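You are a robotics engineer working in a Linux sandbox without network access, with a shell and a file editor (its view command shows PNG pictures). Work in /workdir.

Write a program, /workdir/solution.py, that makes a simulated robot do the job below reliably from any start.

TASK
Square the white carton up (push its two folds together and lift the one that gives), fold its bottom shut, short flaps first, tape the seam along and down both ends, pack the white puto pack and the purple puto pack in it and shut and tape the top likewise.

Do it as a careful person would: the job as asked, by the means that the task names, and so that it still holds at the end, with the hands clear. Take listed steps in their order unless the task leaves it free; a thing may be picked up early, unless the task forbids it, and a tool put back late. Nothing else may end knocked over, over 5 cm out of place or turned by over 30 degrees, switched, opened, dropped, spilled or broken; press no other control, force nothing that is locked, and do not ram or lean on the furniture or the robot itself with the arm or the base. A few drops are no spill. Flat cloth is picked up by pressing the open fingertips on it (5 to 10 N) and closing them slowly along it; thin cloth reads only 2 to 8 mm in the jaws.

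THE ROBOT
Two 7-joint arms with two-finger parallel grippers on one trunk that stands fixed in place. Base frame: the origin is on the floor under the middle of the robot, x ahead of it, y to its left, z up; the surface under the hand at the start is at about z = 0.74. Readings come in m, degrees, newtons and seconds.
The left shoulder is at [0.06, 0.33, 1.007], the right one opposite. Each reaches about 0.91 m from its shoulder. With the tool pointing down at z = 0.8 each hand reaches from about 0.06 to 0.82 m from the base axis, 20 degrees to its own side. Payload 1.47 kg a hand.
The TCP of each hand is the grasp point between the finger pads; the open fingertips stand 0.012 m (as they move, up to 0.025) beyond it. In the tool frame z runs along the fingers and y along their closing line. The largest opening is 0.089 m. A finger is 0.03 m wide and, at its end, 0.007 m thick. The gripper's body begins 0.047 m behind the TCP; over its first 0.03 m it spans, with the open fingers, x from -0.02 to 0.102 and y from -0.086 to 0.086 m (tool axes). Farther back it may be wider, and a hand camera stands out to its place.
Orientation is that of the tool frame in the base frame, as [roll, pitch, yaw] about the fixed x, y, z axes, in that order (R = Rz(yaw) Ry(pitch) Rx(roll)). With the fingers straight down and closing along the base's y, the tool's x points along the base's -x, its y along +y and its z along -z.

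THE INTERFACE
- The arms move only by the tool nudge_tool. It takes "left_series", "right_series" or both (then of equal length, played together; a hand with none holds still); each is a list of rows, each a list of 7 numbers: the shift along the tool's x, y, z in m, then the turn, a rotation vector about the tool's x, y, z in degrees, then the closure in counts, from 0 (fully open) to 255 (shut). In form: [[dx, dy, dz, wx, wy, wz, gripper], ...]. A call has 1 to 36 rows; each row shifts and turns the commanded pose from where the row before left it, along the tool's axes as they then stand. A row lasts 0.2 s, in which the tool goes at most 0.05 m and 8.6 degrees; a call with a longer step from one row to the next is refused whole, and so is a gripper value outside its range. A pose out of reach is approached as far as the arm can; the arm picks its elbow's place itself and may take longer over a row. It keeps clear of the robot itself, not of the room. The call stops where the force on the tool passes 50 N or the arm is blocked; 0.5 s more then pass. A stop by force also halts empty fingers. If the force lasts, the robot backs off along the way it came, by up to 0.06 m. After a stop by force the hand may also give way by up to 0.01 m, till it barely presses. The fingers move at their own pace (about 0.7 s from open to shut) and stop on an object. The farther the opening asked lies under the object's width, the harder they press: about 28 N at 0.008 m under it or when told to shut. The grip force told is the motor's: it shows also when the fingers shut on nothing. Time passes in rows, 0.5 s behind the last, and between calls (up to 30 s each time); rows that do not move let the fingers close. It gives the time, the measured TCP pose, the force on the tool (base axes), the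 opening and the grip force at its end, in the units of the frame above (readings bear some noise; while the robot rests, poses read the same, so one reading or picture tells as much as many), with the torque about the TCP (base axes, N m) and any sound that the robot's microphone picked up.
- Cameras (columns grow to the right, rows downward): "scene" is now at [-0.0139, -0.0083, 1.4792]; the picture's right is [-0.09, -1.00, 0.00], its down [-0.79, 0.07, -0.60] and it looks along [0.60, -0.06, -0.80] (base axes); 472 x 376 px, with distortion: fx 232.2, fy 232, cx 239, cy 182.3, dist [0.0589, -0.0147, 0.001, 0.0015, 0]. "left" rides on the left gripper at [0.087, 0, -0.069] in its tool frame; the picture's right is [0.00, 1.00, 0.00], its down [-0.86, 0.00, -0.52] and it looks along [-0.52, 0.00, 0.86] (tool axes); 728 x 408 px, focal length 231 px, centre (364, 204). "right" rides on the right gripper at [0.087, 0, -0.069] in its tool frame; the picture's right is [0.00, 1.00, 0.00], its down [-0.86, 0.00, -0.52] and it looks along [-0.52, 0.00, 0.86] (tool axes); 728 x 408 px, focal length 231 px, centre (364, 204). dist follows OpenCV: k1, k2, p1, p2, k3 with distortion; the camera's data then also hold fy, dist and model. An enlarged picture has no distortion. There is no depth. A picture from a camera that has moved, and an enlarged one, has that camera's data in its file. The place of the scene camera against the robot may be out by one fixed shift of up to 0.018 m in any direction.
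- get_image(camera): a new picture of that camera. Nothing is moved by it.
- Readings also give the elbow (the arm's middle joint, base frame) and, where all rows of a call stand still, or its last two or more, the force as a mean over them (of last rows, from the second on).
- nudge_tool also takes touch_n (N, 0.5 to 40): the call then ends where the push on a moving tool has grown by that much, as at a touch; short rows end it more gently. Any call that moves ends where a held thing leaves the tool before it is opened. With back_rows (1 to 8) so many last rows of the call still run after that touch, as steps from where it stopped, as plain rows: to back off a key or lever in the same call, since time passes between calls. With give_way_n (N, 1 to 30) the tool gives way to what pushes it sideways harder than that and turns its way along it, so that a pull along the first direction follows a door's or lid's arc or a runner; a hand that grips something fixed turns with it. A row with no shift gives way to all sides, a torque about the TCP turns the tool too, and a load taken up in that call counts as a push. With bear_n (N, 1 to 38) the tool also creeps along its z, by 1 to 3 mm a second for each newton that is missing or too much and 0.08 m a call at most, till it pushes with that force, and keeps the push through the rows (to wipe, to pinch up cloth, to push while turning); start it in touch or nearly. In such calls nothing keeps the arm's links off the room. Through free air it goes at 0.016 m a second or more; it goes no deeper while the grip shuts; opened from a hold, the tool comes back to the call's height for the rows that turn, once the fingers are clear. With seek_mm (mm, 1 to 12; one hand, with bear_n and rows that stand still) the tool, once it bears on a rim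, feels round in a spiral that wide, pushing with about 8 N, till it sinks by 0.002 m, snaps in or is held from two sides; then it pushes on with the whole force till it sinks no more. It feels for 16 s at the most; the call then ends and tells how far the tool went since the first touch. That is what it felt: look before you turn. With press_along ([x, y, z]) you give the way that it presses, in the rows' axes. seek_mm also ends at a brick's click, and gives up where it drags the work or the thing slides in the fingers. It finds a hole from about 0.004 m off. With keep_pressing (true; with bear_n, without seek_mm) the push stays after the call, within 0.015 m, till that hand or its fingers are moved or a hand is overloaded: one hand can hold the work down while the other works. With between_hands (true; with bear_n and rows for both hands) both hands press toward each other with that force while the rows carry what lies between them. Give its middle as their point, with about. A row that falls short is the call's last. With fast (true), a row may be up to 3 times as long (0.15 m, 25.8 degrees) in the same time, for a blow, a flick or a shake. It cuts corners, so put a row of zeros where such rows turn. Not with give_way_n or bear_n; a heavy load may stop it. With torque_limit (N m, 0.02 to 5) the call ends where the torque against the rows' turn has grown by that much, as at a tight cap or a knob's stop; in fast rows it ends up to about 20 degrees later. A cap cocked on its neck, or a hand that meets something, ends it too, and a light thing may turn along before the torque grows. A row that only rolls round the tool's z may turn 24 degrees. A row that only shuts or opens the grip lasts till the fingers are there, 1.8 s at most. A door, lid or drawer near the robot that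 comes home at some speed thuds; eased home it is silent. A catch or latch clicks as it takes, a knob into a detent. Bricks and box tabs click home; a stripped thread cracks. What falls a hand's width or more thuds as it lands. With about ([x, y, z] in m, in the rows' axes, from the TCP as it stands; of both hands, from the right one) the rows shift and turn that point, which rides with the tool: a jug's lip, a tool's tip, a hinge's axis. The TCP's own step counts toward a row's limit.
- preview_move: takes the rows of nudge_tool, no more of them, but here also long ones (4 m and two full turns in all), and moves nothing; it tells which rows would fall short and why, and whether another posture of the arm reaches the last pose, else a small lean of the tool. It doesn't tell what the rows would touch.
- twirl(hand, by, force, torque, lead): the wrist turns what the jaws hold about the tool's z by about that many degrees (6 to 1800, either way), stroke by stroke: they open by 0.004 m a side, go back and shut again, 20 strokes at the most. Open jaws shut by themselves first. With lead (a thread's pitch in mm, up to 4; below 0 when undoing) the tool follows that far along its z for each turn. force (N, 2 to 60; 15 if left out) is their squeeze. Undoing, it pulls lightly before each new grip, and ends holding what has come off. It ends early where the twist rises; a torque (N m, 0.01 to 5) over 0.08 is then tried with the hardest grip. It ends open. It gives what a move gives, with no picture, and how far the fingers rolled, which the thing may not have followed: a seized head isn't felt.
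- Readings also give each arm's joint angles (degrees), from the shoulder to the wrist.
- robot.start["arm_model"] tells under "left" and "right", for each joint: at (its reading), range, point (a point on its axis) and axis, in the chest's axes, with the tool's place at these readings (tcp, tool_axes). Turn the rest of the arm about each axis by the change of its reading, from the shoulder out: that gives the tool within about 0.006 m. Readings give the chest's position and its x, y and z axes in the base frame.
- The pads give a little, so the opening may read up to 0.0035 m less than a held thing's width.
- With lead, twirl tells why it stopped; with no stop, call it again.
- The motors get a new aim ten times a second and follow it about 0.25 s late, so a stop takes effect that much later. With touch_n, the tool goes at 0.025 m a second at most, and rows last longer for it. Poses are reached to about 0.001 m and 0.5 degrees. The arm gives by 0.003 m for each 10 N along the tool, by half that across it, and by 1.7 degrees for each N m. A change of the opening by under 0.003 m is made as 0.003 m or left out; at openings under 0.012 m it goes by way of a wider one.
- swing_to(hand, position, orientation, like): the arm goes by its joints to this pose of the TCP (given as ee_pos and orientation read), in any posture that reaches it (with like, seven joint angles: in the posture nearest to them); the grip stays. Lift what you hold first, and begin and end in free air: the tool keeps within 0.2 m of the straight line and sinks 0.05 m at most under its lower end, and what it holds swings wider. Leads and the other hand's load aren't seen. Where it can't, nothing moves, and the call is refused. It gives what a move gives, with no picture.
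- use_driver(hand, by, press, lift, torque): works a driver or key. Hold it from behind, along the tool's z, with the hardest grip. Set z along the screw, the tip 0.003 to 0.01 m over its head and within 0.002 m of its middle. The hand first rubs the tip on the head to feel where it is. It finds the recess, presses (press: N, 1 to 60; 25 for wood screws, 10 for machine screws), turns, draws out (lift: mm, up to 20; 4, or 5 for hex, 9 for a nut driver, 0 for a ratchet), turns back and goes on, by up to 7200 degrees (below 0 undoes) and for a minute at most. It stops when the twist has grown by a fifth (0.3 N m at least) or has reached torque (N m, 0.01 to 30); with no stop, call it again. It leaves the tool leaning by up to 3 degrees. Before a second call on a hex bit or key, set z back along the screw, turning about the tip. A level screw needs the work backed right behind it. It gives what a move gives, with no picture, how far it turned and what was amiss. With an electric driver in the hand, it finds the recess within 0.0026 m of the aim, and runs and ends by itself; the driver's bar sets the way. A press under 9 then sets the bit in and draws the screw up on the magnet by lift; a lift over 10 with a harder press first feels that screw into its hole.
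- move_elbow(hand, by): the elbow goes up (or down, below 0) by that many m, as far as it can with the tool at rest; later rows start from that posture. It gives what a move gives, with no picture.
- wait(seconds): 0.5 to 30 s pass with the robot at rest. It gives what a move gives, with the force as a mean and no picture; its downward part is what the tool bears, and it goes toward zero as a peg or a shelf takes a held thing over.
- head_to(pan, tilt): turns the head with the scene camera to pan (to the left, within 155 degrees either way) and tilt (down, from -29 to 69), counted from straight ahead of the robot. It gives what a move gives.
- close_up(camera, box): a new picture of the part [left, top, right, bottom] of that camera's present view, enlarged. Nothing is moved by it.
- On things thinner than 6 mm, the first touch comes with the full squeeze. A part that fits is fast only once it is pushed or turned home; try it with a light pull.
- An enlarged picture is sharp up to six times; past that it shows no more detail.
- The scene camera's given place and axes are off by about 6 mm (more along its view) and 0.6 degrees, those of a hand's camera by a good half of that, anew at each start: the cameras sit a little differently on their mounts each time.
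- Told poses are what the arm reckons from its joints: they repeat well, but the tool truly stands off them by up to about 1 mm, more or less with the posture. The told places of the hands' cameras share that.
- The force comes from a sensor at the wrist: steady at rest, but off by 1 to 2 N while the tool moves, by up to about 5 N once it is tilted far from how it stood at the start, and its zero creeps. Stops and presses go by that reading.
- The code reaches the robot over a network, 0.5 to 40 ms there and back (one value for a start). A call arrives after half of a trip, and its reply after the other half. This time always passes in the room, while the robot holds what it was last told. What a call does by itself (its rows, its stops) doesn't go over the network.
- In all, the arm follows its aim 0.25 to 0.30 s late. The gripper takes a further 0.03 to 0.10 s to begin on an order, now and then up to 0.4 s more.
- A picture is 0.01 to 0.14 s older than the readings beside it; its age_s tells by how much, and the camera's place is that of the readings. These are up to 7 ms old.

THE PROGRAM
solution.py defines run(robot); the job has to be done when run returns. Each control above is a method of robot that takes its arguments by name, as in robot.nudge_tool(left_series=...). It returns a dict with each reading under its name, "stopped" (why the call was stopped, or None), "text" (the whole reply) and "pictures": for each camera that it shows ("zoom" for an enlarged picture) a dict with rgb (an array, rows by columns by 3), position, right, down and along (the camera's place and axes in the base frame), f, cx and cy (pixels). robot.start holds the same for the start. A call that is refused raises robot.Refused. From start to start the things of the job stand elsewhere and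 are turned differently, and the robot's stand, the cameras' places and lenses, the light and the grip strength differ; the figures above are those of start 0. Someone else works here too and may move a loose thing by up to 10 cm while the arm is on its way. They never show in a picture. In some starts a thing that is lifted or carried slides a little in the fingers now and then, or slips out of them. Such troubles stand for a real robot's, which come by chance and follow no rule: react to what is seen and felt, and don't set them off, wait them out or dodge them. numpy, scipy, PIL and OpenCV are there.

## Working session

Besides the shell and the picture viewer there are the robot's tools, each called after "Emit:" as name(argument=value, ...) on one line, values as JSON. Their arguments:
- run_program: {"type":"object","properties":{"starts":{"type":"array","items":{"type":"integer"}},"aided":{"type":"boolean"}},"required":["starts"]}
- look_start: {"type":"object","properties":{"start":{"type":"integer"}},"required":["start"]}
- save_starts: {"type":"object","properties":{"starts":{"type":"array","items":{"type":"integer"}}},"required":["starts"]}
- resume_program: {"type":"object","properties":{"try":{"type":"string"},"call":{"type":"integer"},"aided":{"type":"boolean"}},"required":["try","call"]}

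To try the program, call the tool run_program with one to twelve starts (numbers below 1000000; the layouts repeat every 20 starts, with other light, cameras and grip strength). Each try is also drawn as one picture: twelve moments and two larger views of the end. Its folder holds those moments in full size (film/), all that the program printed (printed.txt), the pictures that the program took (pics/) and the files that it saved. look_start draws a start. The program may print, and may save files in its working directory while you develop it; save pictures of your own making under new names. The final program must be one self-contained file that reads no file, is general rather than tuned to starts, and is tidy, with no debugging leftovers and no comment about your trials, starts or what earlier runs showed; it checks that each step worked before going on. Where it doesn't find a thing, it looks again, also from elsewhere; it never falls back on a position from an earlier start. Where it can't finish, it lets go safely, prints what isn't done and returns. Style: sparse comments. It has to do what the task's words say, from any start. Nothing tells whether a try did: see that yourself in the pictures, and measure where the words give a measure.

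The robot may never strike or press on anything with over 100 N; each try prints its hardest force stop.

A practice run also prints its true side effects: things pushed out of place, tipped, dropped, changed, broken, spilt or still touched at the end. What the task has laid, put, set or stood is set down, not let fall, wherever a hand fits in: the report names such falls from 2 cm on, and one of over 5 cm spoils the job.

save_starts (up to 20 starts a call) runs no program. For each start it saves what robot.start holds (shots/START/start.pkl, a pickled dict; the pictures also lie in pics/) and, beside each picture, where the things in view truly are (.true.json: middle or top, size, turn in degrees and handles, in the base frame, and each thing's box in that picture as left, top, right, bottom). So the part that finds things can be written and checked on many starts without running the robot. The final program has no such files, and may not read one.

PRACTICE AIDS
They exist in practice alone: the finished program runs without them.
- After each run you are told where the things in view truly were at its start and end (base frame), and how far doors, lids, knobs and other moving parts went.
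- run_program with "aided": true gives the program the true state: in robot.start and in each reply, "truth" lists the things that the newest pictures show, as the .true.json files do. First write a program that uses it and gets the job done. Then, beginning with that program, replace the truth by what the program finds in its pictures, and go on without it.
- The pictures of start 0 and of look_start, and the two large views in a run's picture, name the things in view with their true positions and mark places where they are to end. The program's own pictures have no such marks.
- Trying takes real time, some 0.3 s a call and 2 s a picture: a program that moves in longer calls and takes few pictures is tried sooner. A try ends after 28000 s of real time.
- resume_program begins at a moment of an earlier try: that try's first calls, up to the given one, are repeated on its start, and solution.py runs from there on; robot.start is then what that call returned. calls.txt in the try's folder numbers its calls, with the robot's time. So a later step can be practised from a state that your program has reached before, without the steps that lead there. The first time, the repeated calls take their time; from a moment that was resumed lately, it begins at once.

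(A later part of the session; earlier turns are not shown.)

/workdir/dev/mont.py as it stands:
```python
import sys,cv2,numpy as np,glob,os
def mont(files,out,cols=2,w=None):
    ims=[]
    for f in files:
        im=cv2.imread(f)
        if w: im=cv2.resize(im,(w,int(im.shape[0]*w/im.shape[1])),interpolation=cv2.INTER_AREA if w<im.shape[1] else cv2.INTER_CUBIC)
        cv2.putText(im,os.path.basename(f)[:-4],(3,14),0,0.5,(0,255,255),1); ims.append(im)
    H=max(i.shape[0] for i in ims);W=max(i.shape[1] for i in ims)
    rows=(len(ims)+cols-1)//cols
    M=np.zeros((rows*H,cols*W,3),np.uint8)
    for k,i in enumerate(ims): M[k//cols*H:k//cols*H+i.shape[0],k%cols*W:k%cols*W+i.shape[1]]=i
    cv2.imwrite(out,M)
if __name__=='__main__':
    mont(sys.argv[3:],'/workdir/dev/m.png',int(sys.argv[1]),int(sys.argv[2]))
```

View /workdir/runs/041_start6/film.png

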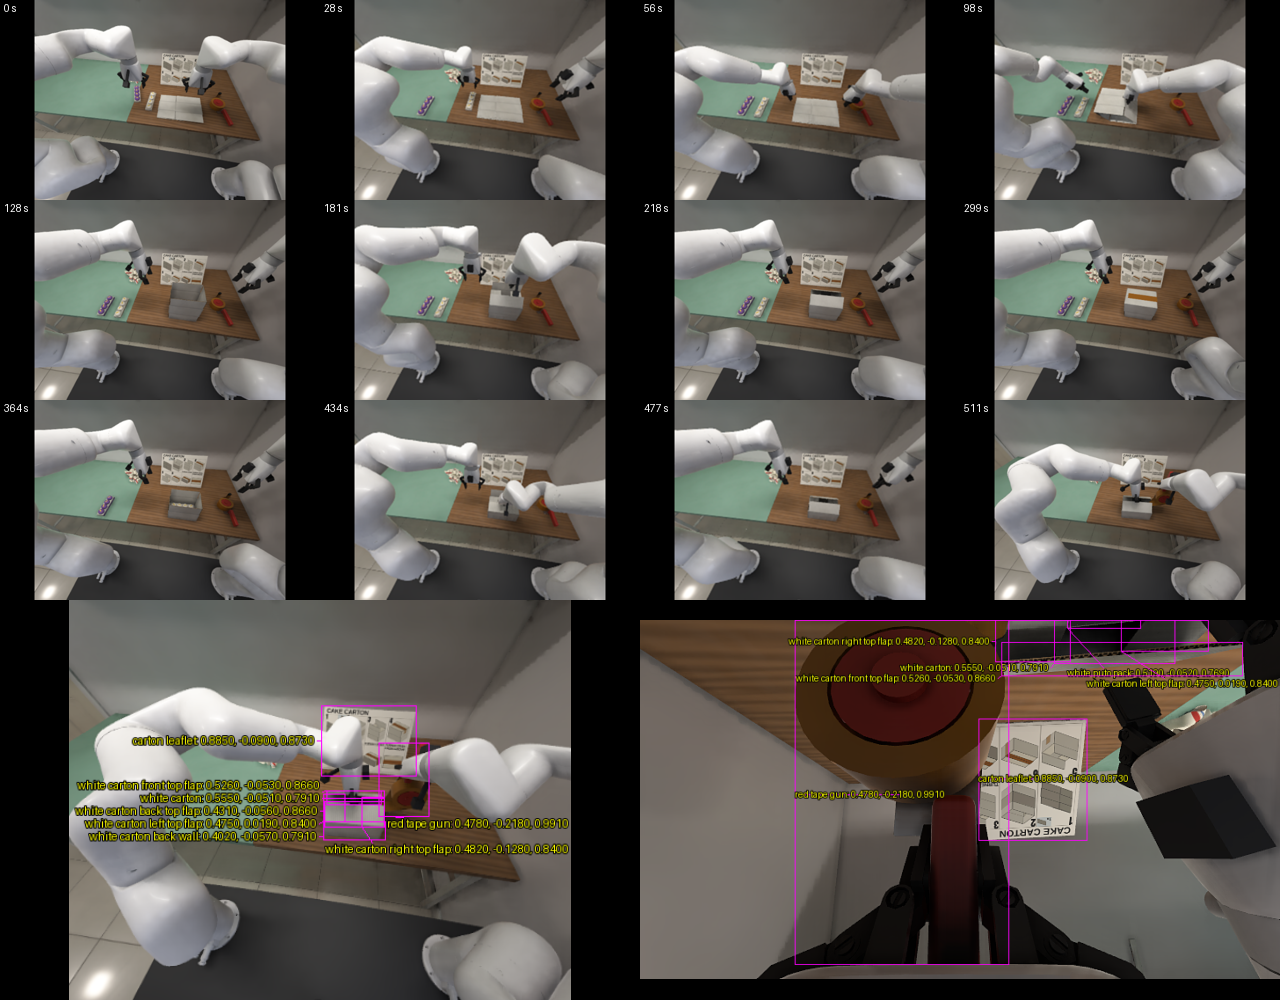

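```bash
cd /workdir; cat > dev/log.sh <<'E'
#!/bin/bash
# log.sh start [width]: newest log of that start, without joint angles
d=$(ls -d /workdir/runs/*_start$1 | tail -1); cat $(find $d -name log.txt) | sed 's/ q\[[^]]*\]//g' | cut -c1-${2:-150}
E
dev/log.sh 6 | sed -n '/fold_short/,$p' | grep -v ' look:' | head -222; dev/log.sh 14 | grep -B3 -m1 Traceback
```

```text
130 fold_short:492 l[0.477 0.054 1.045] F[0.2 0.2 -0.4] r[0.477 -0.276 1.046] F[-0.1 -0.1 -0.5]  
131 fold_short:493 l[0.476 0.049 0.984] F[0.2 -0.2 -0.5] r[0.478 -0.27 0.984] F[0 -0.1 -0.2]  
137 fold_short:494 l[0.477 -0.042 0.925] F[0.1 0 3.6] e[0 -1 2] r[0.477 -0.179 0.925] F[0.3 -0.2 3.1]  
148 fold_short:496 l[0.477 -0.032 0.964] F[0.3 0.2 -0.3] r[0.477 -0.188 0.965] F[-0.1 0 -0.2]  
149 fold_short:497 l[0.477 -0.002 1.065] F[-0.1 0.2 -0.5] r[0.477 -0.219 1.065] F[0 0 -0.4]  
     T lb=69 rb=68 lw=90 rw=90 [0.4, -0.113, 0.865] -90.0 90
     box [ 0.476 -0.113  0.865] 0.0
156 fold_near:511 SW r[0.374 -0.112 1.061] F[-0.2 0 -0.6]  
159 fold_near:511 l[0.502 0.087 1.047] F[-0.5 0 -0.2] r[0.374 -0.112 1.061] F[-0.2 0 -0.5]  
161 fold_near:512 l[0.502 -0.112 0.977] F[0 0.3 0.4] r[0.388 -0.112 1.025] F[0.1 -0.1 -0.3]  
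163 fold_near:513 l[0.502 -0.113 0.916] F[-0.3 0.3 2.4]  
165 fold_near:514 r[0.393 -0.112 1.014] F[-0.8 0 3.1] e[0 1 3]  
168 fold_near:515 r[0.436 -0.112 1.002] F[-0.9 -1.3 5.8] e[0 1 4]  
     T fb=34 lb=100 rb=100 bt=2 lw=90 rw=90 [0.402, -0.112, 0.865] -90.0 90
171 fold_near:517 l[0.502 0.127 1.047] F[-0.1 0.2 -0.3]  
174 fold_near:518 r[0.468 -0.111 0.951] F[-1 0.3 3.5] e[1 2 2]  
     T fb=83 lb=89 rb=89 lw=90 rw=90 [0.405, -0.11, 0.865] -90.0 90
180 fold_near:521 r[0.439 -0.112 0.998] F[-0.1 -0.1 -0.6]  
181 fold_near:522 r[0.439 -0.112 1.089] F[0 -0.1 -0.4]  
     T fb=46 lb=87 rb=86 lw=90 rw=90 [0.405, -0.11, 0.865] -90.0 90
     box [ 0.481 -0.111  0.865] 0.0
195 fold_far:527 SW r[0.566 -0.11 1.065] F[-0.1 -0.1 0.2]  
197 fold_far:527 r[0.566 -0.11 1.065] F[0 -0.1 0.2]  
198 fold_far:528 r[0.563 -0.11 1.027] F[-0.1 -0.2 0.1]  
199 fold_far:529 r[0.563 -0.11 1.015] F[0.1 -0.2 3.2] e[0 1 2]  
204 fold_far:530 r[0.488 -0.109 0.945] F[-0.1 0.1 3.2]  
     T bb=87 fb=45 lb=90 rb=90 bt=3 lw=90 rw=90 [0.406, -0.11, 0.865] -90.0 90
210 fold_far:533 r[0.515 -0.11 1 ] F[-0.1 -0.1 0.2]  
212 fold_far:534 r[0.515 -0.11 1.089] F[-0.3 -0.2 -0.4]  
     T bb=48 fb=45 lb=87 rb=87 bt=2 lw=90 rw=90 [0.405, -0.111, 0.865] -90.0 90
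     box [ 0.481 -0.112  0.865] 0.0
221 take_gun:547 SW r[0.485 -0.442 0.97 ] F[-0.3 -0.1 -0.6]  
222 take_gun:547 r[0.485 -0.442 0.97 ] F[-0.3 -0.3 -0.5]  
224 take_gun:549 r[0.486 -0.443 0.83 ] F[-0.2 -0.5 -0.3]  
225 take_gun:550 r[0.486 -0.443 0.769] F[-0.3 -0.2 -0.5]  
227 take_gun:551 r[0.486 -0.443 0.769] F[0.2 -0.5 -0.5]  
230 take_gun:554 r[0.475 -0.279 1.171] F[-0.5 -0.3 -4.6]  
232 tape:577 l[0.481 -0.078 1.056] F[-0.1 0.2 -0.5]  
233 tape:578 l[0.482 -0.077 0.999] F[-0.7 -0.6 0.2]  
236 tape:579 l[0.482 -0.078 0.941] F[0.1 0 6.7] e[0 -1 4]  
240 tape:581 SW r[0.482 -0.3 1.176] F[-0.4 0 -4.6]  
241 tape:582 r[0.481 -0.291 1.056] F[-0.4 0 -4.7]  
244 tape:584 r[0.482 -0.276 1.056] F[-0.1 -1.7 -4.7] row 10 (right hand): touch 
246 tape:587 r[0.482 -0.274 1.115] F[-0.5 -2.9 -4.4]  
249 tape:588 r[0.482 -0.207 1.13 ] F[-0.2 -0.5 0.4] e[-0 -0 3]  
     T bb=89 fb=89 lb=90 rb=90 lw=90 rw=90 [0.404, -0.074, 0.865] -92.0 90
250 tape:590 l[0.482 -0.048 1.011] F[0 0 -0.2]  
254 tape:591 l[0.349 0.451 1.095] F[0.2 -0.1 -0.5]  
256 tape:592 l[0.201 0.681 1.1 ] F[0.6 0.3 0.1]  
258 tape:594 r[0.482 -0.099 1.132] F[-0.1 -0.4 -1.6]  
261 tape:594 r[0.482 0.019 1.111] F[0 -0.2 -1.7]  
264 tape:594 r[0.483 0.135 1.069] F[-0.1 0.1 -3 ]  
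     T bb=90 fb=90 lb=90 rb=90 lw=90 rw=90 [0.404, -0.074, 0.865] -92.0 90
266 tape:596 r[0.481 0.161 1.061] F[-0.3 1.2 6 ] e[-1 -1 5]  
268 tape:597 r[0.482 0.151 1.055] F[-0.5 1.7 7.4] e[-0 -1 6]  
271 tape:598 r[0.483 0.144 1 ] F[0.9 1.5 7.6] e[1 -1 5]  
     T bb=90 fb=90 lb=90 rb=90 bt=-5 ft=7 lw=90 rw=90 [0.395, -0.074, 0.865] -92.0 90
273 tape:600 r[0.482 0.052 1.053] F[0.1 -1.7 4 ] e[0 0 3]  
275 tape:601 r[0.482 0.092 1.049] F[0 -1.7 2.4]  
279 tape:602 r[0.482 -0.299 1.175] F[-0.4 0.1 -4.8]  
283 put_gun:559 SW r[0.475 -0.28 1.17 ] F[-0.2 0.1 -4.7]  
288 put_gun:560 r[0.482 -0.487 0.781] F[-0.1 -0.1 -5.3]  
290 put_gun:561 r[0.481 -0.487 0.768] F[-0.2 -0.1 -3.5] row 8 (right hand): touch 
291 put_gun:562 r[0.482 -0.487 0.768] F[-0.5 -0.2 -0.9]  
292 put_gun:563 r[0.445 -0.487 0.812] F[-0.4 -0.2 -0.7]  
294 put_gun:564 r[0.445 -0.487 1.012] F[-0.4 -0.3 -0.5]  
     T bb=90 fb=90 lb=90 rb=90 lw=90 rw=90 [0.407, -0.074, 0.865] -93.0 90
     box [ 0.483 -0.077  0.865] -3.0
301 tip_over:466 l[0.483 0.182 1.08 ] F[0.2 0 -0.1] r[0.483 -0.338 1.08 ] F[-0.1 -0.4 -0.1]  
303 tip_over:468 l[0.488 0.078 0.88 ] F[0.9 -0.3 -0.8] r[0.47 -0.234 0.881] F[-0.7 -0.1 -0.8]  
305 tip_over:469 l[0.487 0.061 0.881] F[0.8 0 -0.8] r[0.471 -0.217 0.881] F[-1.3 -1.5 -0.8] row 8 (right hand): touch 
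306 tip_over:471 l[0.488 0.061 0.881] F[1.3 4.4 -0.5] e[0 3 -0] r[0.472 -0.216 0.881] F[-1.2 -5.7 -1.2] e[1 -3 -0]  
311 tip_over:473 l[0.491 0.028 0.828] F[0.5 5.4 -1.3] e[-0 3 -1] r[0.492 -0.25 0.831] F[-0.7 -5.8 -0.6] e[1 -4 -0]  
313 tip_over:475 l[0.491 0.028 0.823] F[0.1 1.2 -1 ] r[0.492 -0.25 0.825] F[-0.5 -1.4 -0.7] row 5 (right hand): touch 
314 tip_over:476 l[0.491 0.041 0.823] F[0.4 -0.1 -0.7] r[0.493 -0.262 0.825] F[-0.6 -0.1 -0.5]  
316 tip_over:477 l[0.49 0.08 0.962] F[0 0.1 -1.3] r[0.492 -0.302 0.965] F[-0.9 -0.7 -1.1]  
     T bb=90 fb=90 lb=90 rb=90 lw=90 rw=90 [0.477, -0.112, 0.895] -90.0 180
     box [ 0.477 -0.111  0.818] 0.0
320 tip_over:466 l[0.477 0.148 1.081] F[0.1 0.2 -0.4] r[0.478 -0.371 1.08 ] F[-0.2 -0.4 -0.2]  
323 tip_over:468 l[0.458 0.045 0.833] F[0.7 -0.8 -0.7] r[0.457 -0.267 0.834] F[-0.9 -0.8 -0.8]  
325 tip_over:469 l[0.457 0.028 0.833] F[0.5 0.2 -0.6] r[0.458 -0.25 0.834] F[-0.5 -1.1 -0.9] row 8 (left hand): touch 
326 tip_over:471 l[0.458 0.028 0.833] F[0.3 4.1 0.6] e[1 3 0] r[0.458 -0.25 0.834] F[-0.2 -5.3 -1 ] e[0 -3 0]  
331 tip_over:473 l[0.493 0.029 0.82 ] F[0 5.3 -1 ] e[2 3 0] r[0.493 -0.249 0.819] F[-0.4 -5.5 -1.4] e[1 -3 0]  
333 tip_over:475 l[0.493 0.03 0.812] F[0.3 0.8 -0.8] r[0.494 -0.249 0.811] F[-0.6 -1.2 -1.2] row 5 (right hand): touch 
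334 tip_over:476 l[0.493 0.042 0.812] F[0.1 0 -1 ] r[0.493 -0.261 0.812] F[-0.6 -0.1 -0.6]  
336 tip_over:477 l[0.493 0.081 0.953] F[0.1 0.4 -0.5] r[0.493 -0.301 0.952] F[-0.5 -0.2 -0.5]  
     T bb=90 fb=90 lb=90 rb=90 lw=90 rw=90 [0.555, -0.11, 0.791] -90.0 90
     box [ 0.479 -0.11   0.791] 0.0
341 take_pack:348 l[0.446 0.405 0.939] F[0 0.5 0.3]  
342 take_pack:348 l[0.447 0.404 0.939] F[-0.1 -0.1 0.2]  
344 take_pack:353 l[0.435 0.404 0.796] F[0 0 0.3]  
345 take_pack:354 l[0.435 0.405 0.797] F[0.3 0.3 4.3]  
347 pack:625 l[0.435 0.405 0.996] F[0.6 0.8 -2.1]  
350 pack:630 l[0.496 -0.098 1.008] F[0.1 0 -2.1]  
354 pack:631 l[0.502 -0.098 0.817] F[0 -0.2 -1.2]  
355 pack:632 l[0.502 -0.097 0.809] F[0.1 -0.2 -1 ] row 6 (left hand): touch 
     T bb=90 fb=90 lb=90 rb=90 lw=90 rw=90 [0.558, -0.11, 0.791] -91.0 90
356 pack:634 l[0.502 -0.097 0.81 ] F[-0.1 -0.3 0.2]  
360 pack:635 l[0.491 -0.097 1.009] F[0.5 0.3 -0.5]  
     T fb=90 lb=90 rb=90 lw=90 rw=90 [0.556, -0.109, 0.791] -90.0 90
     box [ 0.479 -0.108  0.791] 0.0
368 take_pack:348 l[0.446 0.544 0.94 ] F[-0.2 -0.1 0.3]  
369 take_pack:353 l[0.434 0.544 0.797] F[0 0.4 0.2]  
370 take_pack:354 l[0.434 0.544 0.797] F[0 0 0.7]  
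372 pack:625 l[0.434 0.545 0.998] F[-0.4 0.4 -1.7]  
376 pack:630 l[0.465 -0.097 1.008] F[-0.3 0.7 -1.2]  
380 pack:631 l[0.454 -0.097 0.818] F[0.4 1.1 1.8]  
381 pack:632 l[0.454 -0.097 0.818] F[0.5 0.4 0.6] row 2 (left hand): touch 
     T lb=90 rb=90 bt=-3 lw=90 rw=90 [0.553, -0.108, 0.791] -90.0 90
382 pack:634 l[0.454 -0.097 0.818] F[0.1 0.7 0 ]  
385 pack:635 l[0.466 -0.096 1.009] F[0 0.3 -0.1]  
     T lb=90 rb=90 lw=90 rw=90 [0.552, -0.108, 0.791] -90.0 90
     box [ 0.475 -0.107  0.791] 0.0
393 fold_short:492 l[0.475 0.057 0.973] F[0.4 -0.3 -0.3] r[0.475 -0.274 0.973] F[-0.5 0 -0.5]  
394 fold_short:493 l[0.475 0.052 0.91 ] F[0.3 -0.2 0.1] r[0.476 -0.266 0.909] F[-0.5 -0.2 -0.5]  
399 fold_short:494 l[0.475 -0.04 0.852] F[0.8 0.3 3.8] e[-0 -2 3] r[0.476 -0.176 0.852] F[1 0.6 3.2] e[1 1 3]  
409 fold_short:496 l[0.475 -0.029 0.891] F[0.4 -0.1 -0.1] r[0.476 -0.187 0.892] F[-0.6 -0.4 -0.5]  
411 fold_short:497 l[0.475 0.002 0.991] F[0.3 -0.2 -0.4] r[0.475 -0.217 0.992] F[-0.4 -0.4 -0.6]  
     T lb=90 rb=90 lt=68 rt=68 lw=90 rw=90 [0.552, -0.108, 0.791] -90.0 90
     box [ 0.475 -0.107  0.791] 0.0
417 fold_near:511 SW r[0.373 -0.107 0.987] F[-0.6 -0.2 -0.6]  
420 fold_near:511 l[0.502 0.092 0.975] F[0 0.2 -0.1] r[0.373 -0.107 0.987] F[-0.4 -0.2 -0.7]  
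423 fold_near:512 l[0.5 -0.108 0.902] F[0 0.1 0.3] r[0.386 -0.108 0.952] F[-0.1 0.1 -0.9]  
424 fold_near:513 l[0.501 -0.108 0.844] F[-0.3 0.7 2.5]  
426 fold_near:514 r[0.392 -0.107 0.941] F[-0.6 -1.1 4.4] e[1 0 4]  
429 fold_near:515 r[0.426 -0.108 0.933] F[-1.9 -1.9 5.7] e[-9 -0 10]  
     T bt=26 lt=98 rt=98 lw=90 rw=90 [0.552, -0.108, 0.791] -90.0 90
432 fold_near:517 l[0.5 0.133 0.973] F[0 0 -0.2]  
434 fold_near:518 r[0.458 -0.107 0.884] F[0 0 4.3] e[-8 1 9]  
     T bt=75 lt=89 rt=89 lw=90 rw=90 [0.554, -0.107, 0.791] -90.0 90
441 fold_near:521 r[0.428 -0.108 0.929] F[-0.2 -0.1 -1.1] e[-10 -1 5]  
442 fold_near:522 r[0.429 -0.108 1.019] F[-0.1 -0.1 -1.1]  
     T lb=90 rb=90 bt=41 lt=87 rt=86 lw=90 rw=90 [0.554, -0.107, 0.791] -90.0 90
     box [ 0.478 -0.106  0.791] 0.0
455 fold_far:527 SW r[0.563 -0.106 0.992] F[-0.3 -0.1 -0.6]  
456 fold_far:527 r[0.563 -0.107 0.992] F[-0.2 -0.1 -0.6]  
457 fold_far:528 r[0.56 -0.107 0.954] F[-0.2 -0.1 -0.4]  
459 fold_far:529 r[0.561 -0.107 0.941] F[0.1 -0.4 1.9] e[1 -0 2]  
464 fold_far:530 r[0.485 -0.106 0.871] F[-0.2 1.4 2.3]  
     T lb=90 rb=90 bt=41 ft=86 lt=89 rt=90 lw=90 rw=90 [0.554, -0.107, 0.791] -90.0 90
470 fold_far:533 r[0.511 -0.107 0.925] F[-0.4 0.1 -0.4]  
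471 fold_far:534 r[0.51 -0.107 1.014] F[-0.1 -0.3 -0.7]  
     T lb=90 rb=90 bt=41 ft=48 lt=87 rt=87 lw=90 rw=90 [0.554, -0.107, 0.791] -90.0 90
     box [ 0.478 -0.106  0.791] 0.0
482 take_gun:547 SW r[0.482 -0.487 0.969] F[-0.4 -0.1 -1 ]  
483 take_gun:547 r[0.482 -0.487 0.97 ] F[-0.3 -0.2 -1.1]  
485 take_gun:549 r[0.489 -0.492 0.83 ] F[-0.7 0 -1.1]  
486 take_gun:550 r[0.489 -0.492 0.769] F[-0.5 -0.2 -1.2]  
487 take_gun:551 r[0.489 -0.492 0.769] F[0.1 -0.3 -1.2]  
492 take_gun:554 r[0.476 -0.28 1.169] F[-0.8 -0.1 -5.7]  
494 tape:577 l[0.478 -0.073 0.983] F[-0.1 0 -0.2]  
495 tape:578 l[0.477 -0.072 0.924] F[0.1 0.2 0.4]  
497 tape:579 l[0.479 -0.073 0.868] F[0.2 0.6 8.2] e[1 -1 6]  
500 tape:581 SW r[0.478 -0.296 1.101] F[-1 -0.4 -5.9]  
502 tape:582 r[0.478 -0.288 0.982] F[-0.6 -0.3 -5.6]  
505 tape:584 r[0.479 -0.269 0.983] F[-0.5 -0.8 -5.7] row 12 (right hand): touch 
507 tape:587 r[0.479 -0.267 1.041] F[-0.5 -3.2 -4.7]  
510 tape:588 r[0.48 -0.208 1.053] F[0.6 -9 -4.1] e[2 -6 1]  
     T lb=90 rb=90 bt=84 ft=79 lt=89 rt=89 lw=90 rw=90 [0.554, -0.085, 0.791] -89.0 90
511 tape:590 l[0.478 -0.048 0.925] F[0.1 0 -0.2] row 3 (left hand): the held thing left the tool 
Traceback (most recent call last):
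  File "solution.py", line 650, in run
    try: fn(robot)
         ~~^^^^^^^
  File "solution.py", line 685, in run
    j.tip_over('lying'); j.look('lying'); j.tip_over('upright'); j.look('upright'); j.pack('white',1); j.look('upright'); j.pack('purple',-1); j.shut(
                                                                                                                                               ~~~~~~^
  File "solution.py", line 618, in shut
    self.tape()
    ~~~~~~~~~^^
  File "solution.py", line 590, in tape
    hands.shift({"left": 0.07 * Z + 0.03 * box.left})
    ~~~~~~~~~~~^^^^^^^^^^^^^^^^^^^^^^^^^^^^^^^^^^^^^^
  File "solution.py", line 199, in shift
    return self.move({h: [(self.aim[h][0] + d, self.aim[h][1])] for h, d in shifts.items()}, **how)
           ~~~~~~~~~^^^^^^^^^^^^^^^^^^^^^^^^^^^^^^^^^^^^^^^^^^^^^^^^^^^^^^^^^^^^^^^^^^^^^^^^^^^^^^^
  File "solution.py", line 661, in w
    return fn(self, *a, **k)
  File "solution.py", line 183, in move
    raise Trouble(stopped or f"the {short[0]} arm fell short of its aim")
<run_path>.Trouble: stopped in row 3 (left hand): the held thing left the tool; the commanded pose is now the measured one

41 clear_packs:367 l[0.37 0.32 0.911] F[-0.3 0.4 0 ]  
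45 slide_flat:385 l[0.203 -0.207 0.964] F[-0.3 0 0 ] r[0.61 -0.34 0.966] F[0 0.2 0.6]  
46 slide_flat:386 l[0.203 -0.208 0.957] F[-0.1 0.3 -0.1] r[0.61 -0.339 0.938] F[-0.6 0.1 0.6]  
Traceback (most recent call last):
```

```bash
cd /workdir; ls runs/041_start6/pics | grep png | tr '\n' ' '; grep -n -E ' (2[3-8][0-9]|49[0-9]|50[0-9]|51[0-9])\.[0-9] s' runs/041_start6/calls.txt | cut -d: -f2 | tr '\n' ';'
```

```text
000_left.png 000_right.png 000_scene.png 006_scene.png 007_left.png 008_right.png 010_left.png 011_left.png 022_left.png 023_left.png 067_left.png 068_right.png 069_scene.png 082_left.png 083_right.png 084_scene.png 094_left.png 095_right.png 096_scene.png 104_zoom.png 108_zoom.png 115_left.png 116_right.png 117_scene.png 124_zoom.png 131_left.png 132_right.png 133_scene.png 136_right.png 151_zoom.png 159_zoom.png 163_zoom.png 176_left.png 177_right.png 178_scene.png 189_left.png 190_right.png 191_scene.png 202_left.png 203_right.png 204_scene.png 206_left.png 208_left.png 215_zoom.png 221_left.png 222_right.png 223_scene.png 225_left.png 226_left.png 233_zoom.png 238_left.png 239_right.png 240_scene.png 249_left.png 250_right.png 251_scene.png 258_zoom.png 262_zoom.png 268_left.png 269_right.png 270_scene.png 276_zoom.png 283_left.png 284_right.png 285_scene.png 288_right.png 302_zoom.png 114 230.5 s nudge_tool;115 232.5 s nudge_tool;116 233.4 s nudge_tool;117 236.1 s nudge_tool;118 239.6 s swing_to;119 241.2 s nudge_tool;120 243.7 s nudge_tool;121 246.1 s nudge_tool;122 249.2 s nudge_tool;123 249.2 s close_up;124 250.4 s nudge_tool;125 253.8 s nudge_tool;126 255.8 s nudge_tool;127 258.3 s nudge_tool;128 260.9 s nudge_tool;129 263.6 s nudge_tool;130 263.6 s close_up;131 266.2 s nudge_tool;132 267.7 s nudge_tool;133 270.7 s nudge_tool;134 270.7 s close_up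;135 272.9 s nudge_tool;136 274.8 s nudge_tool;137 279.4 s nudge_tool;138 283.4 s swing_to;139 287.8 s nudge_tool;254 491.6 s nudge_tool;255 493.7 s nudge_tool;256 494.7 s nudge_tool;257 496.6 s nudge_tool;258 500.1 s swing_to;259 501.6 s nudge_tool;260 504.6 s nudge_tool;261 506.9 s nudge_tool;262 509.8 s nudge_tool;263 509.9 s close_up;264 510.9 s nudge_tool;
```

```bash
cd /workdir/runs/041_start6/pics; python3 /workdir/dev/mont.py 3 500 151_zoom.png 159_zoom.png 163_zoom.png 176_left.png 177_right.png 302_zoom.png 215_zoom.png 233_zoom.png 238_left.png
```

```text
(no output)
```

View /workdir/dev/m.png

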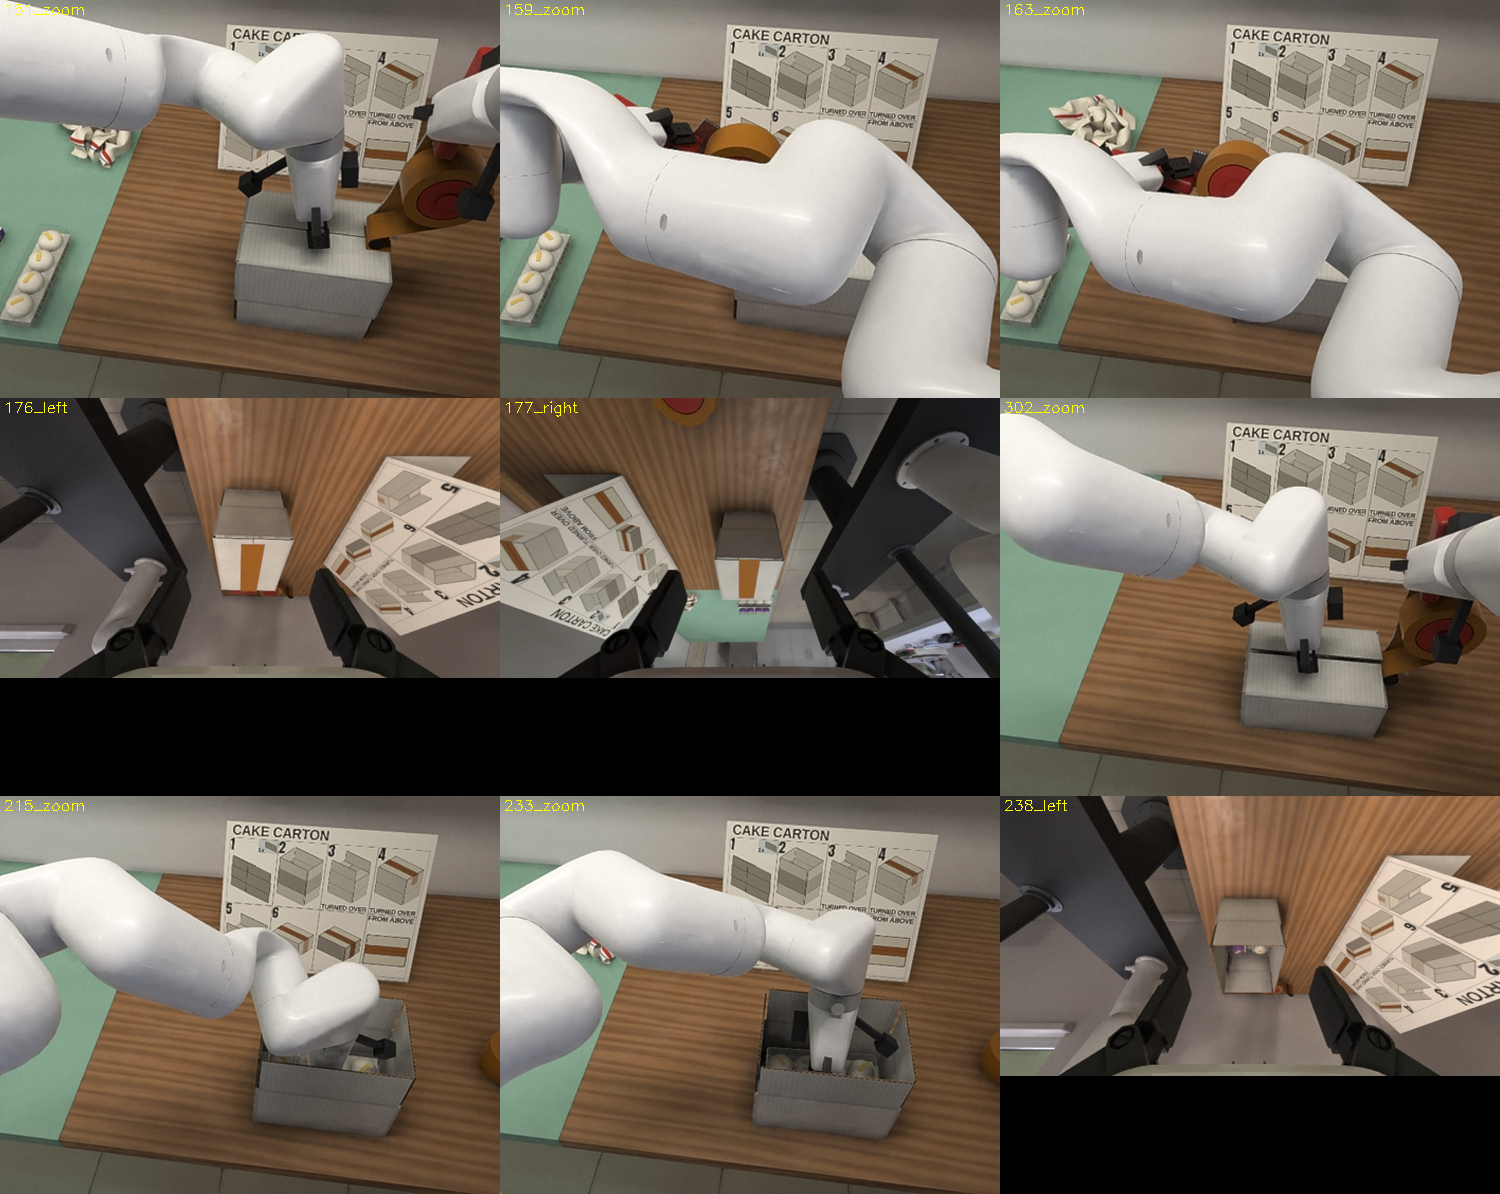

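```bash
cd /workdir; grep -n -A12 'def gun' dev/lib1.py; for r in 030 031 033 034 035; do echo "== $r"; sed -n '/^def run/,$p' runs/${r}_start6/solution.py | grep -v '^$' | tail -24 | cut -c1-260; done; cut -c1-150 runs/031_start6/printed.txt | tail -22; cut -c1-150 runs/033_start6/printed.txt | tail -32
```

```text
129:def gun(pr,psi,ax):
130-    t=np.cross(Z,ax); a=np.radians(psi); gx=-np.cos(a)*t+np.sin(a)*Z
131-    G=frame(-ax,gx); return (pr-G@(ROLLER-GRIP),G@HELD)
132-def getgun(b):
133-    T=b.truth['red tape gun']; G=V(*T['centre'][:2],TABLE); Rg=Rz(T['yaw'])
134-    R=Rg@Rax(Y,-40)@FAR; p=G+Rg@GRIP
135-    b.swing('right',p+0.14*Z,R,[-16,-2,1,131,0,51,-25])
136-    b.play({'right':[(p+0.06*Z,R,130),(p,R)]},v=0.02); b.hold('right',255,3); b.by('right',0.25*Z)
137-def proj(p,P):
138-    d=np.asarray(P)-np.array(p['position']); z=d@np.array(p['along'])
139-    return np.array([p['cx']+p['f']*(d@np.array(p['right']))/z,p['cy']+p['f']*(d@np.array(p['down']))/z])
140-def zoom(b,cam,P,w,p=None):
141-    p=p or b.pic(cam); H,W=p['rgb'].shape[:2]; c=proj(p,P); h=w*H/W
== 030
def run(robot):
    b=Bot(robot); st(b)
    C,v=carton(b); t=np.cross(Z,v); print(C,v)
    H={h:C+S[h]*v*0.0765+0.05*Z for h in HANDS}
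    b.take(robot.wait(seconds=6))
    b.play({'right':[edge(H['right'],-v,a,r=0.055,pre=-0.003) for a in (70,55,40)]+[edge(H['right'],-v,40,pre=-0.08)]},v=0.015); st(b)
    C,v=carton(b); t=np.cross(Z,v); print(C,v)
    H={h:C+S[h]*v*0.0765+0.05*Z for h in HANDS}
    b.by('right',-0.1*v)
    b.play({'left':[(*edge(H['left'],v,0,pre=-0.04),255),edge(H['left'],v,0,pre=-0.01)]})
    b.play({'left':[edge(H['left'],v,a,pre=0.003) for a in (0,10,20,30,40,50,60,70,80)]},v=0.006); st(b)
    b.take(robot.wait(seconds=6))
    b.play({'left':[edge(H['left'],v,a) for a in (70,55,40)]+[edge(H['left'],v,40,pre=-0.08)]},v=0.015); st(b)
    getgun(b); st(b)
    C,v=carton(b); t=np.cross(Z,v); print(C,v)
    R=frame(-Z-0.2*t,t); P=C+0.03*t+0.0515*Z-0.021*R[:,2]
    b.play({'left':[(P+0.1*Z,R,82),(P+0.06*Z,R)]}); print(b.joints('left'))
    b.go('left',P,v=0.01); st(b)
    b.swing('right',*gun(C-0.17*t+0.06*Z,268,v),[1,23,2,94,50,52,96])
    b.play({'right':[gun(C-0.14*t+0.0*Z,268,v)]},v=0.02); st(b)
    b.by('right',0.03*t,touch_n=2,v=0.004); b.by('right',0.004*t); st(b)
    b.by('right',0.03*Z,v=0.005); st(b); b.pic('right'); b.pic('left')
== 031
def run(robot):
    b=Bot(robot); st(b)
    C,v=carton(b); t=np.cross(Z,v); print(C,v)
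    b.grip['left']=82
    p,R=b.cmd['right']; G=R@HELD.T; pr=p+G@(ROLLER-GRIP); print('roller',(pr-C)@t,(pr-C)@v,(pr-C)[2])
    b.cmd['right']=(p+0.002*t,R); b.sync('right')
    x0=(pr-C)@t; E=C+(x0+0.012)*t+0.053*Z
    b.play({'right':[gun(E+0.011*(-np.cos(a)*t+np.sin(a)*Z),268,v) for a in np.radians([0,30,60,90])]},v=0.005); st(b)
    b.play({'right':[gun(E+0.009*Z+0.03*t,268,v)]},v=0.005); st(b); b.pic('left')
    b.play({'right':[gun(E+0.009*Z+0.06*t,268,v)]},v=0.005); st(b); b.pic('left')
    b.pic('scene',[250,100,350,180])
== 033
def run(robot):
    b=Bot(robot); st(b)
    C,v=carton(b); t=np.cross(Z,v); print(C,v)
    b.grip['left']=82
    R=frame(-Z-0.8*v,t)
    P=C-0.03*t+0.06*v+0.0515*Z-0.0245*R[:,2]
    b.play({'left':[(b.cmd['left'][0]+0.06*Z+0.03*t,None),(P+0.1*Z+0.1*v+0.08*t,None),(P+0.06*Z+0.06*v,R,255)]}); print(b.joints('left'))
    box=[180,110,300,205]
    def rp():
        p,R=b.meas('right'); G=R@HELD.T; q=p+G@(ROLLER-GRIP)-C; return V(q@t,q@v,q[2])
    x,_,z0=rp(); print(x,z0); z0-=0.004
    for x,psi in ((0,290),(0.05,310),(0.10,330)):
        b.play({'right':[gun(C+x*t+z0*Z,psi,v)]},v=0.008,w=4); print(b.joints('right'),rp())
    st(b,box)
    b.go('left',P+0.015*Z); b.by('left',-0.03*Z,touch_n=5,v=0.005); b.by('left',-0.002*Z)
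    E=C+0.112*t+0.0515*Z
    b.play({'right':[gun(E+0.009*(np.cos(a)*t+np.sin(a)*Z),332,v) for a in np.radians([90,60,30,0])]},v=0.004); print(b.joints('right'),rp())
    b.by('right',-0.02*Z,v=0.005);print(b.joints('right'),rp())
    b.by('right',-0.03*Z,v=0.005);print(b.joints('right'),rp()); st(b,box); b.pic('right'); b.pic('left')
== 034
def run(robot):
    b=Bot(robot); st(b)
    C,v=carton(b); t=np.cross(Z,v); print(C,v)
    def rp():
        p,R=b.meas('right'); G=R@HELD.T; q=p+G@(ROLLER-GRIP)-C; return V(q@t,q@v,q[2])
    b.by('left',0.05*Z+0.06*v)
    b.swing('left',C+0.17*t+0.14*v+0.04*Z,frame(-Z-0.8*v,v),b.joints('left'))
    box=[264,40,464,240]
    b.pic('left'); b.pic('left',box)
    q=rp(); P=C+q[0]*t+q[2]*Z+q[1]*v
    for psi in (322,314,306,298):
        b.play({'right':[gun(P,psi,v)]},w=3); b.pic('left',box)
    b.by('right',0.03*t,v=0.005); b.pic('left',box); st(b)
== 035
def run(robot):
    b=Bot(robot); st(b)
    C,v=carton(b); t=np.cross(Z,v); print(C,v)
    def rp():
        p,R=b.meas('right'); G=R@HELD.T; q=p+G@(ROLLER-GRIP)-C; return V(q@t,q@v,q[2])
    b.by('left',0.05*Z+0.06*v)
    b.swing('left',C+0.19*t+0.14*v+0.10*Z,frame(-Z-0.8*v,v),b.joints('left'))
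    p=b.pic('left'); T=C+0.12*t+0.02*Z
    zoom(b,'left',T,170,p)
    q=rp(); P=C+q[0]*t+q[2]*Z+q[1]*v
    for psi in (322,314,306,298):
        b.play({'right':[gun(P,psi,v)]},w=3); zoom(b,'left',T,170,p)
    b.by('right',0.03*t,v=0.005); zoom(b,'left',T,170,p)
    b.by('right',0.15*Z); zoom(b,'left',T,170,p); st(b)
     bb=84 fb=85 lb=89 rb=89 lw=90 [0.449, -0.148, 0.865] -40.0 90 
[ 0.498  -0.0895  0.865 ] [0.6428 0.766  0.    ]
roller -0.12379352785267404 0.0002049782862427954 0.029224948281369345
206.1  r[ 0.616 -0.189  1.128] F[ 3.2 -3.3 -3.8] ERR[ 1. -3.  1.] 0  
     bb=84 fb=85 lb=89 rb=89 lw=90 [0.449, -0.148, 0.865] -40.0 90 
208.1  r[ 0.591 -0.168  1.129] F[ 0.3 -1.3  3.1] ERR[-1. -0.  4.] 1  
     bb=89 fb=89 lb=90 rb=90 lw=90 [0.447, -0.146, 0.865] -40.0 90 
209.9  r[ 0.568 -0.149  1.129] F[ 0.3 -1.   1.9] ERR[-1. -1.  4.] 1  
     bb=89 fb=89 lb=90 rb=90 lw=90 [0.447, -0.146, 0.865] -40.0 90 
     bb=89 fb=89 lb=90 rb=90 lw=90 [0.447, -0.146, 0.865] -40.0 90 
[ 0.4955 -0.087   0.865 ] [0.6428 0.766  0.    ]
213.4  l[ 0.605 -0.002  0.995] F[ 0.4  0.3 -0.2]  
[ 31.   53.8 -35.4  43.   61.9 108.9 153.3]
-0.04988338698777265 0.06644830519557166
217.3  r[ 0.468 -0.064  1.128] F[ 0.1 -1.   5.6] ERR[ 0. -1.  2.] 1  
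[  2.2 -32.4  29.1 138.3  29.2  24.4 134.1] [-0.0039  0.0015  0.0652]
220.9  r[0.379 0.011 1.1  ] F[ 0.3 -0.3  2.1]  
[ -5.9 -52.2  56.  146.   22.5  18.9 151.7] [0.046  0.0005 0.0636]
224.4  r[0.3   0.078 1.053] F[-0.2 -0.9  0.2] ERR[ 0. -0. -3.] 1  
[-10.  -79.2  77.3 142.   30.1  27.4 157.8] [ 0.0968 -0.      0.0624]
     bb=90 fb=90 lb=90 rb=90 lw=90 [0.447, -0.146, 0.865] -40.0 90 
226.2  l[ 0.568 -0.049  0.95 ] F[ 0.3  0.3 -0.4]  
227.7  l[ 0.568 -0.048  0.939] F[-0.2  0.4  1.4] ERR[ 1.  0. 18.] 0 row 5 (left hand): touch 
228.4  l[ 0.568 -0.048  0.939] F[ 1.5 -0.2  2.8]  
231.2  r[0.278 0.097 1.04 ] F[-4.1  2.2  3.4] ERR[-3.  3. -0.] 2  
[ -9.3 -83.3  80.1 139.3  29.4  30.7 161.2] [0.1205 0.0009 0.0569]
232.5  r[0.282 0.094 1.016] F[-0.3 -0.3 -5.4] ERR[ 1. -1. -4.] 0  
[ -9.3 -83.   83.1 140.8  31.5  28.8 162.7] [0.1185 0.0002 0.0288]
234.3  r[0.281 0.094 0.986] F[-1.2  0.3 -5.2] ERR[ 1. -1. -4.] 1  
[ -9.4 -84.9  87.8 141.7  33.8  27.2 164.9] [0.1173 0.0001 0.0009]
     bb=90 fb=90 lb=90 rb=90 lw=90 [0.456, -0.154, 0.865] -38.0 90 
```

```bash
cd /workdir/runs/041_start6/pics; python3 - <<'E'
import cv2,numpy as np
o=[]
for f in ('176_left','177_right','189_left','190_right','202_left','203_right'):
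    im=cv2.imread(f+'.png')[90:310,284:444].astype(float); im=255*(im/255)**0.6
    o.append(cv2.resize(im.astype(np.uint8),None,fx=3,fy=3,interpolation=cv2.INTER_CUBIC))
cv2.imwrite('/workdir/dev/m.png',np.vstack([np.hstack(o[0::2]),np.hstack(o[1::2])]))
E
```

```text
(no output)
```

View /workdir/dev/m.png

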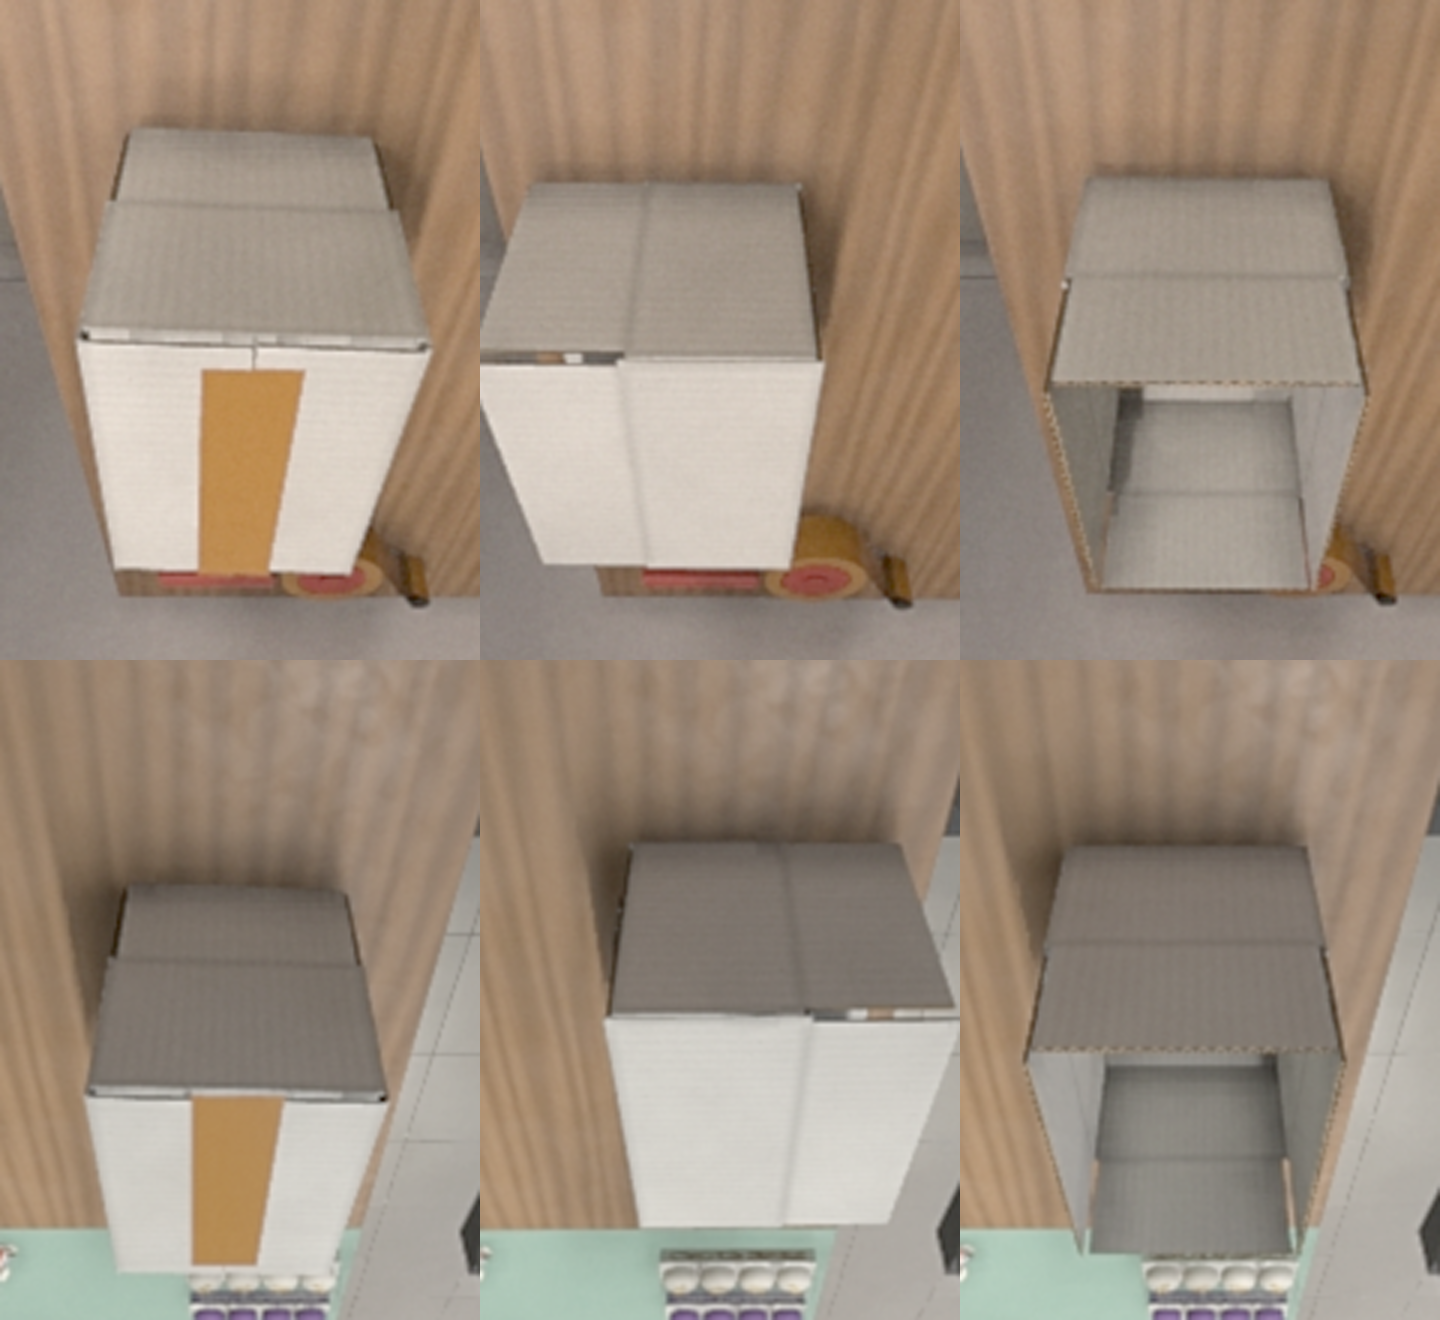

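```bash
cd /workdir; cut -c1-150 runs/030_start6/printed.txt | tail -14; sed -n '/^def run/,$p' runs/032_start6/solution.py | cut -c1-200; ls runs/032_start6/pics runs/035_start6/pics | grep png | tr '\n' ' '; python3 dev/mont.py 2 700 runs/032_start6/film/$(ls runs/032_start6/film | tail -1) runs/035_start6/film/$(ls runs/035_start6/film | tail -1) $(ls runs/032_start6/pics/*.png | tail -2)
```

```text
     bb=48 fb=49 lb=87 rb=87 lw=90 [0.449, -0.148, 0.865] -40.0 90 
[ 0.498  -0.0895  0.865 ] [0.6428 0.766  0.    ]
191.3  l[ 0.472 -0.068  0.997] F[ 0.  -0.2 -0.2]  
[ 95.3  18.  -57.7 101.7  17.7  58.3 172.1]
193.0  l[ 0.473 -0.068  0.942] F[ 0.2 -0.1  7.6] ERR[2. 0. 5.] 0  
     bb=87 fb=87 lb=90 rb=90 lw=90 [0.449, -0.148, 0.865] -40.0 90 
197.5 swing right [ 0.6593 -0.2244  1.1233] like [  1.   5.  -1. 100.  42.  54. 112.] got [ -2.   4.   2. 100.  43.  53. 111.] elb [0.1352, -0.3299, 1
198.8  r[ 0.637 -0.205  1.064] F[-0.7 -0.9 -4.4]  
     bb=87 fb=88 lb=90 rb=90 lw=90 [0.449, -0.148, 0.865] -40.0 90 
200.7  r[ 0.624 -0.194  1.064] F[ 0.1 -0.7 -4.6] ERR[10. -9.  1.] 0 row 7 (right hand): touch 
201.5  r[ 0.621 -0.192  1.064] F[ 2.  -2.4 -4.3]  
     bb=84 fb=85 lb=89 rb=89 lw=90 [0.449, -0.148, 0.865] -40.0 90 
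203.2  r[ 0.622 -0.192  1.093] F[ 1.3 -2.1 -4.2]  
     bb=84 fb=85 lb=89 rb=89 lw=90 [0.449, -0.148, 0.865] -40.0 90 
def run(robot):
    b=Bot(robot); st(b)
    C,v=carton(b); t=np.cross(Z,v); print(C,v)
    b.grip['left']=82
    b.play({'left':[(b.cmd['left'][0]+0.08*Z+0.03*t,None),(V(0.42,0.3,1.05),None)]})
    box=[215,120,315,200]
    def rp():
        p,R=b.meas('right'); G=R@HELD.T; return p+G@(ROLLER-GRIP)-C
    z0=rp()[2]; x=rp()@t; print(x,z0)
    for dz,psi in ((0.008,268),(0.012,268),(0.005,300),(0.005,318),(0.004,240)):
        b.play({'right':[gun(C+x*t+(z0-0.003)*Z,psi,v),gun(C+x*t+(z0-dz)*Z,psi,v)]},v=0.005,w=5)
        x+=0.025
        b.play({'right':[gun(C+x*t+(z0-dz)*Z,psi,v)]},v=0.005); st(b,box)
183_zoom.png 184_zoom.png 189_zoom.png 192_zoom.png 195_zoom.png 199_zoom.png 204_zoom.png 202_left.png 203_zoom.png 206_left.png 207_zoom.png 209_zoom.png 211_zoom.png 213_zoom.png 215_zoom.png 217_zoom.png 219_zoom.png 220_zoom.png 
```

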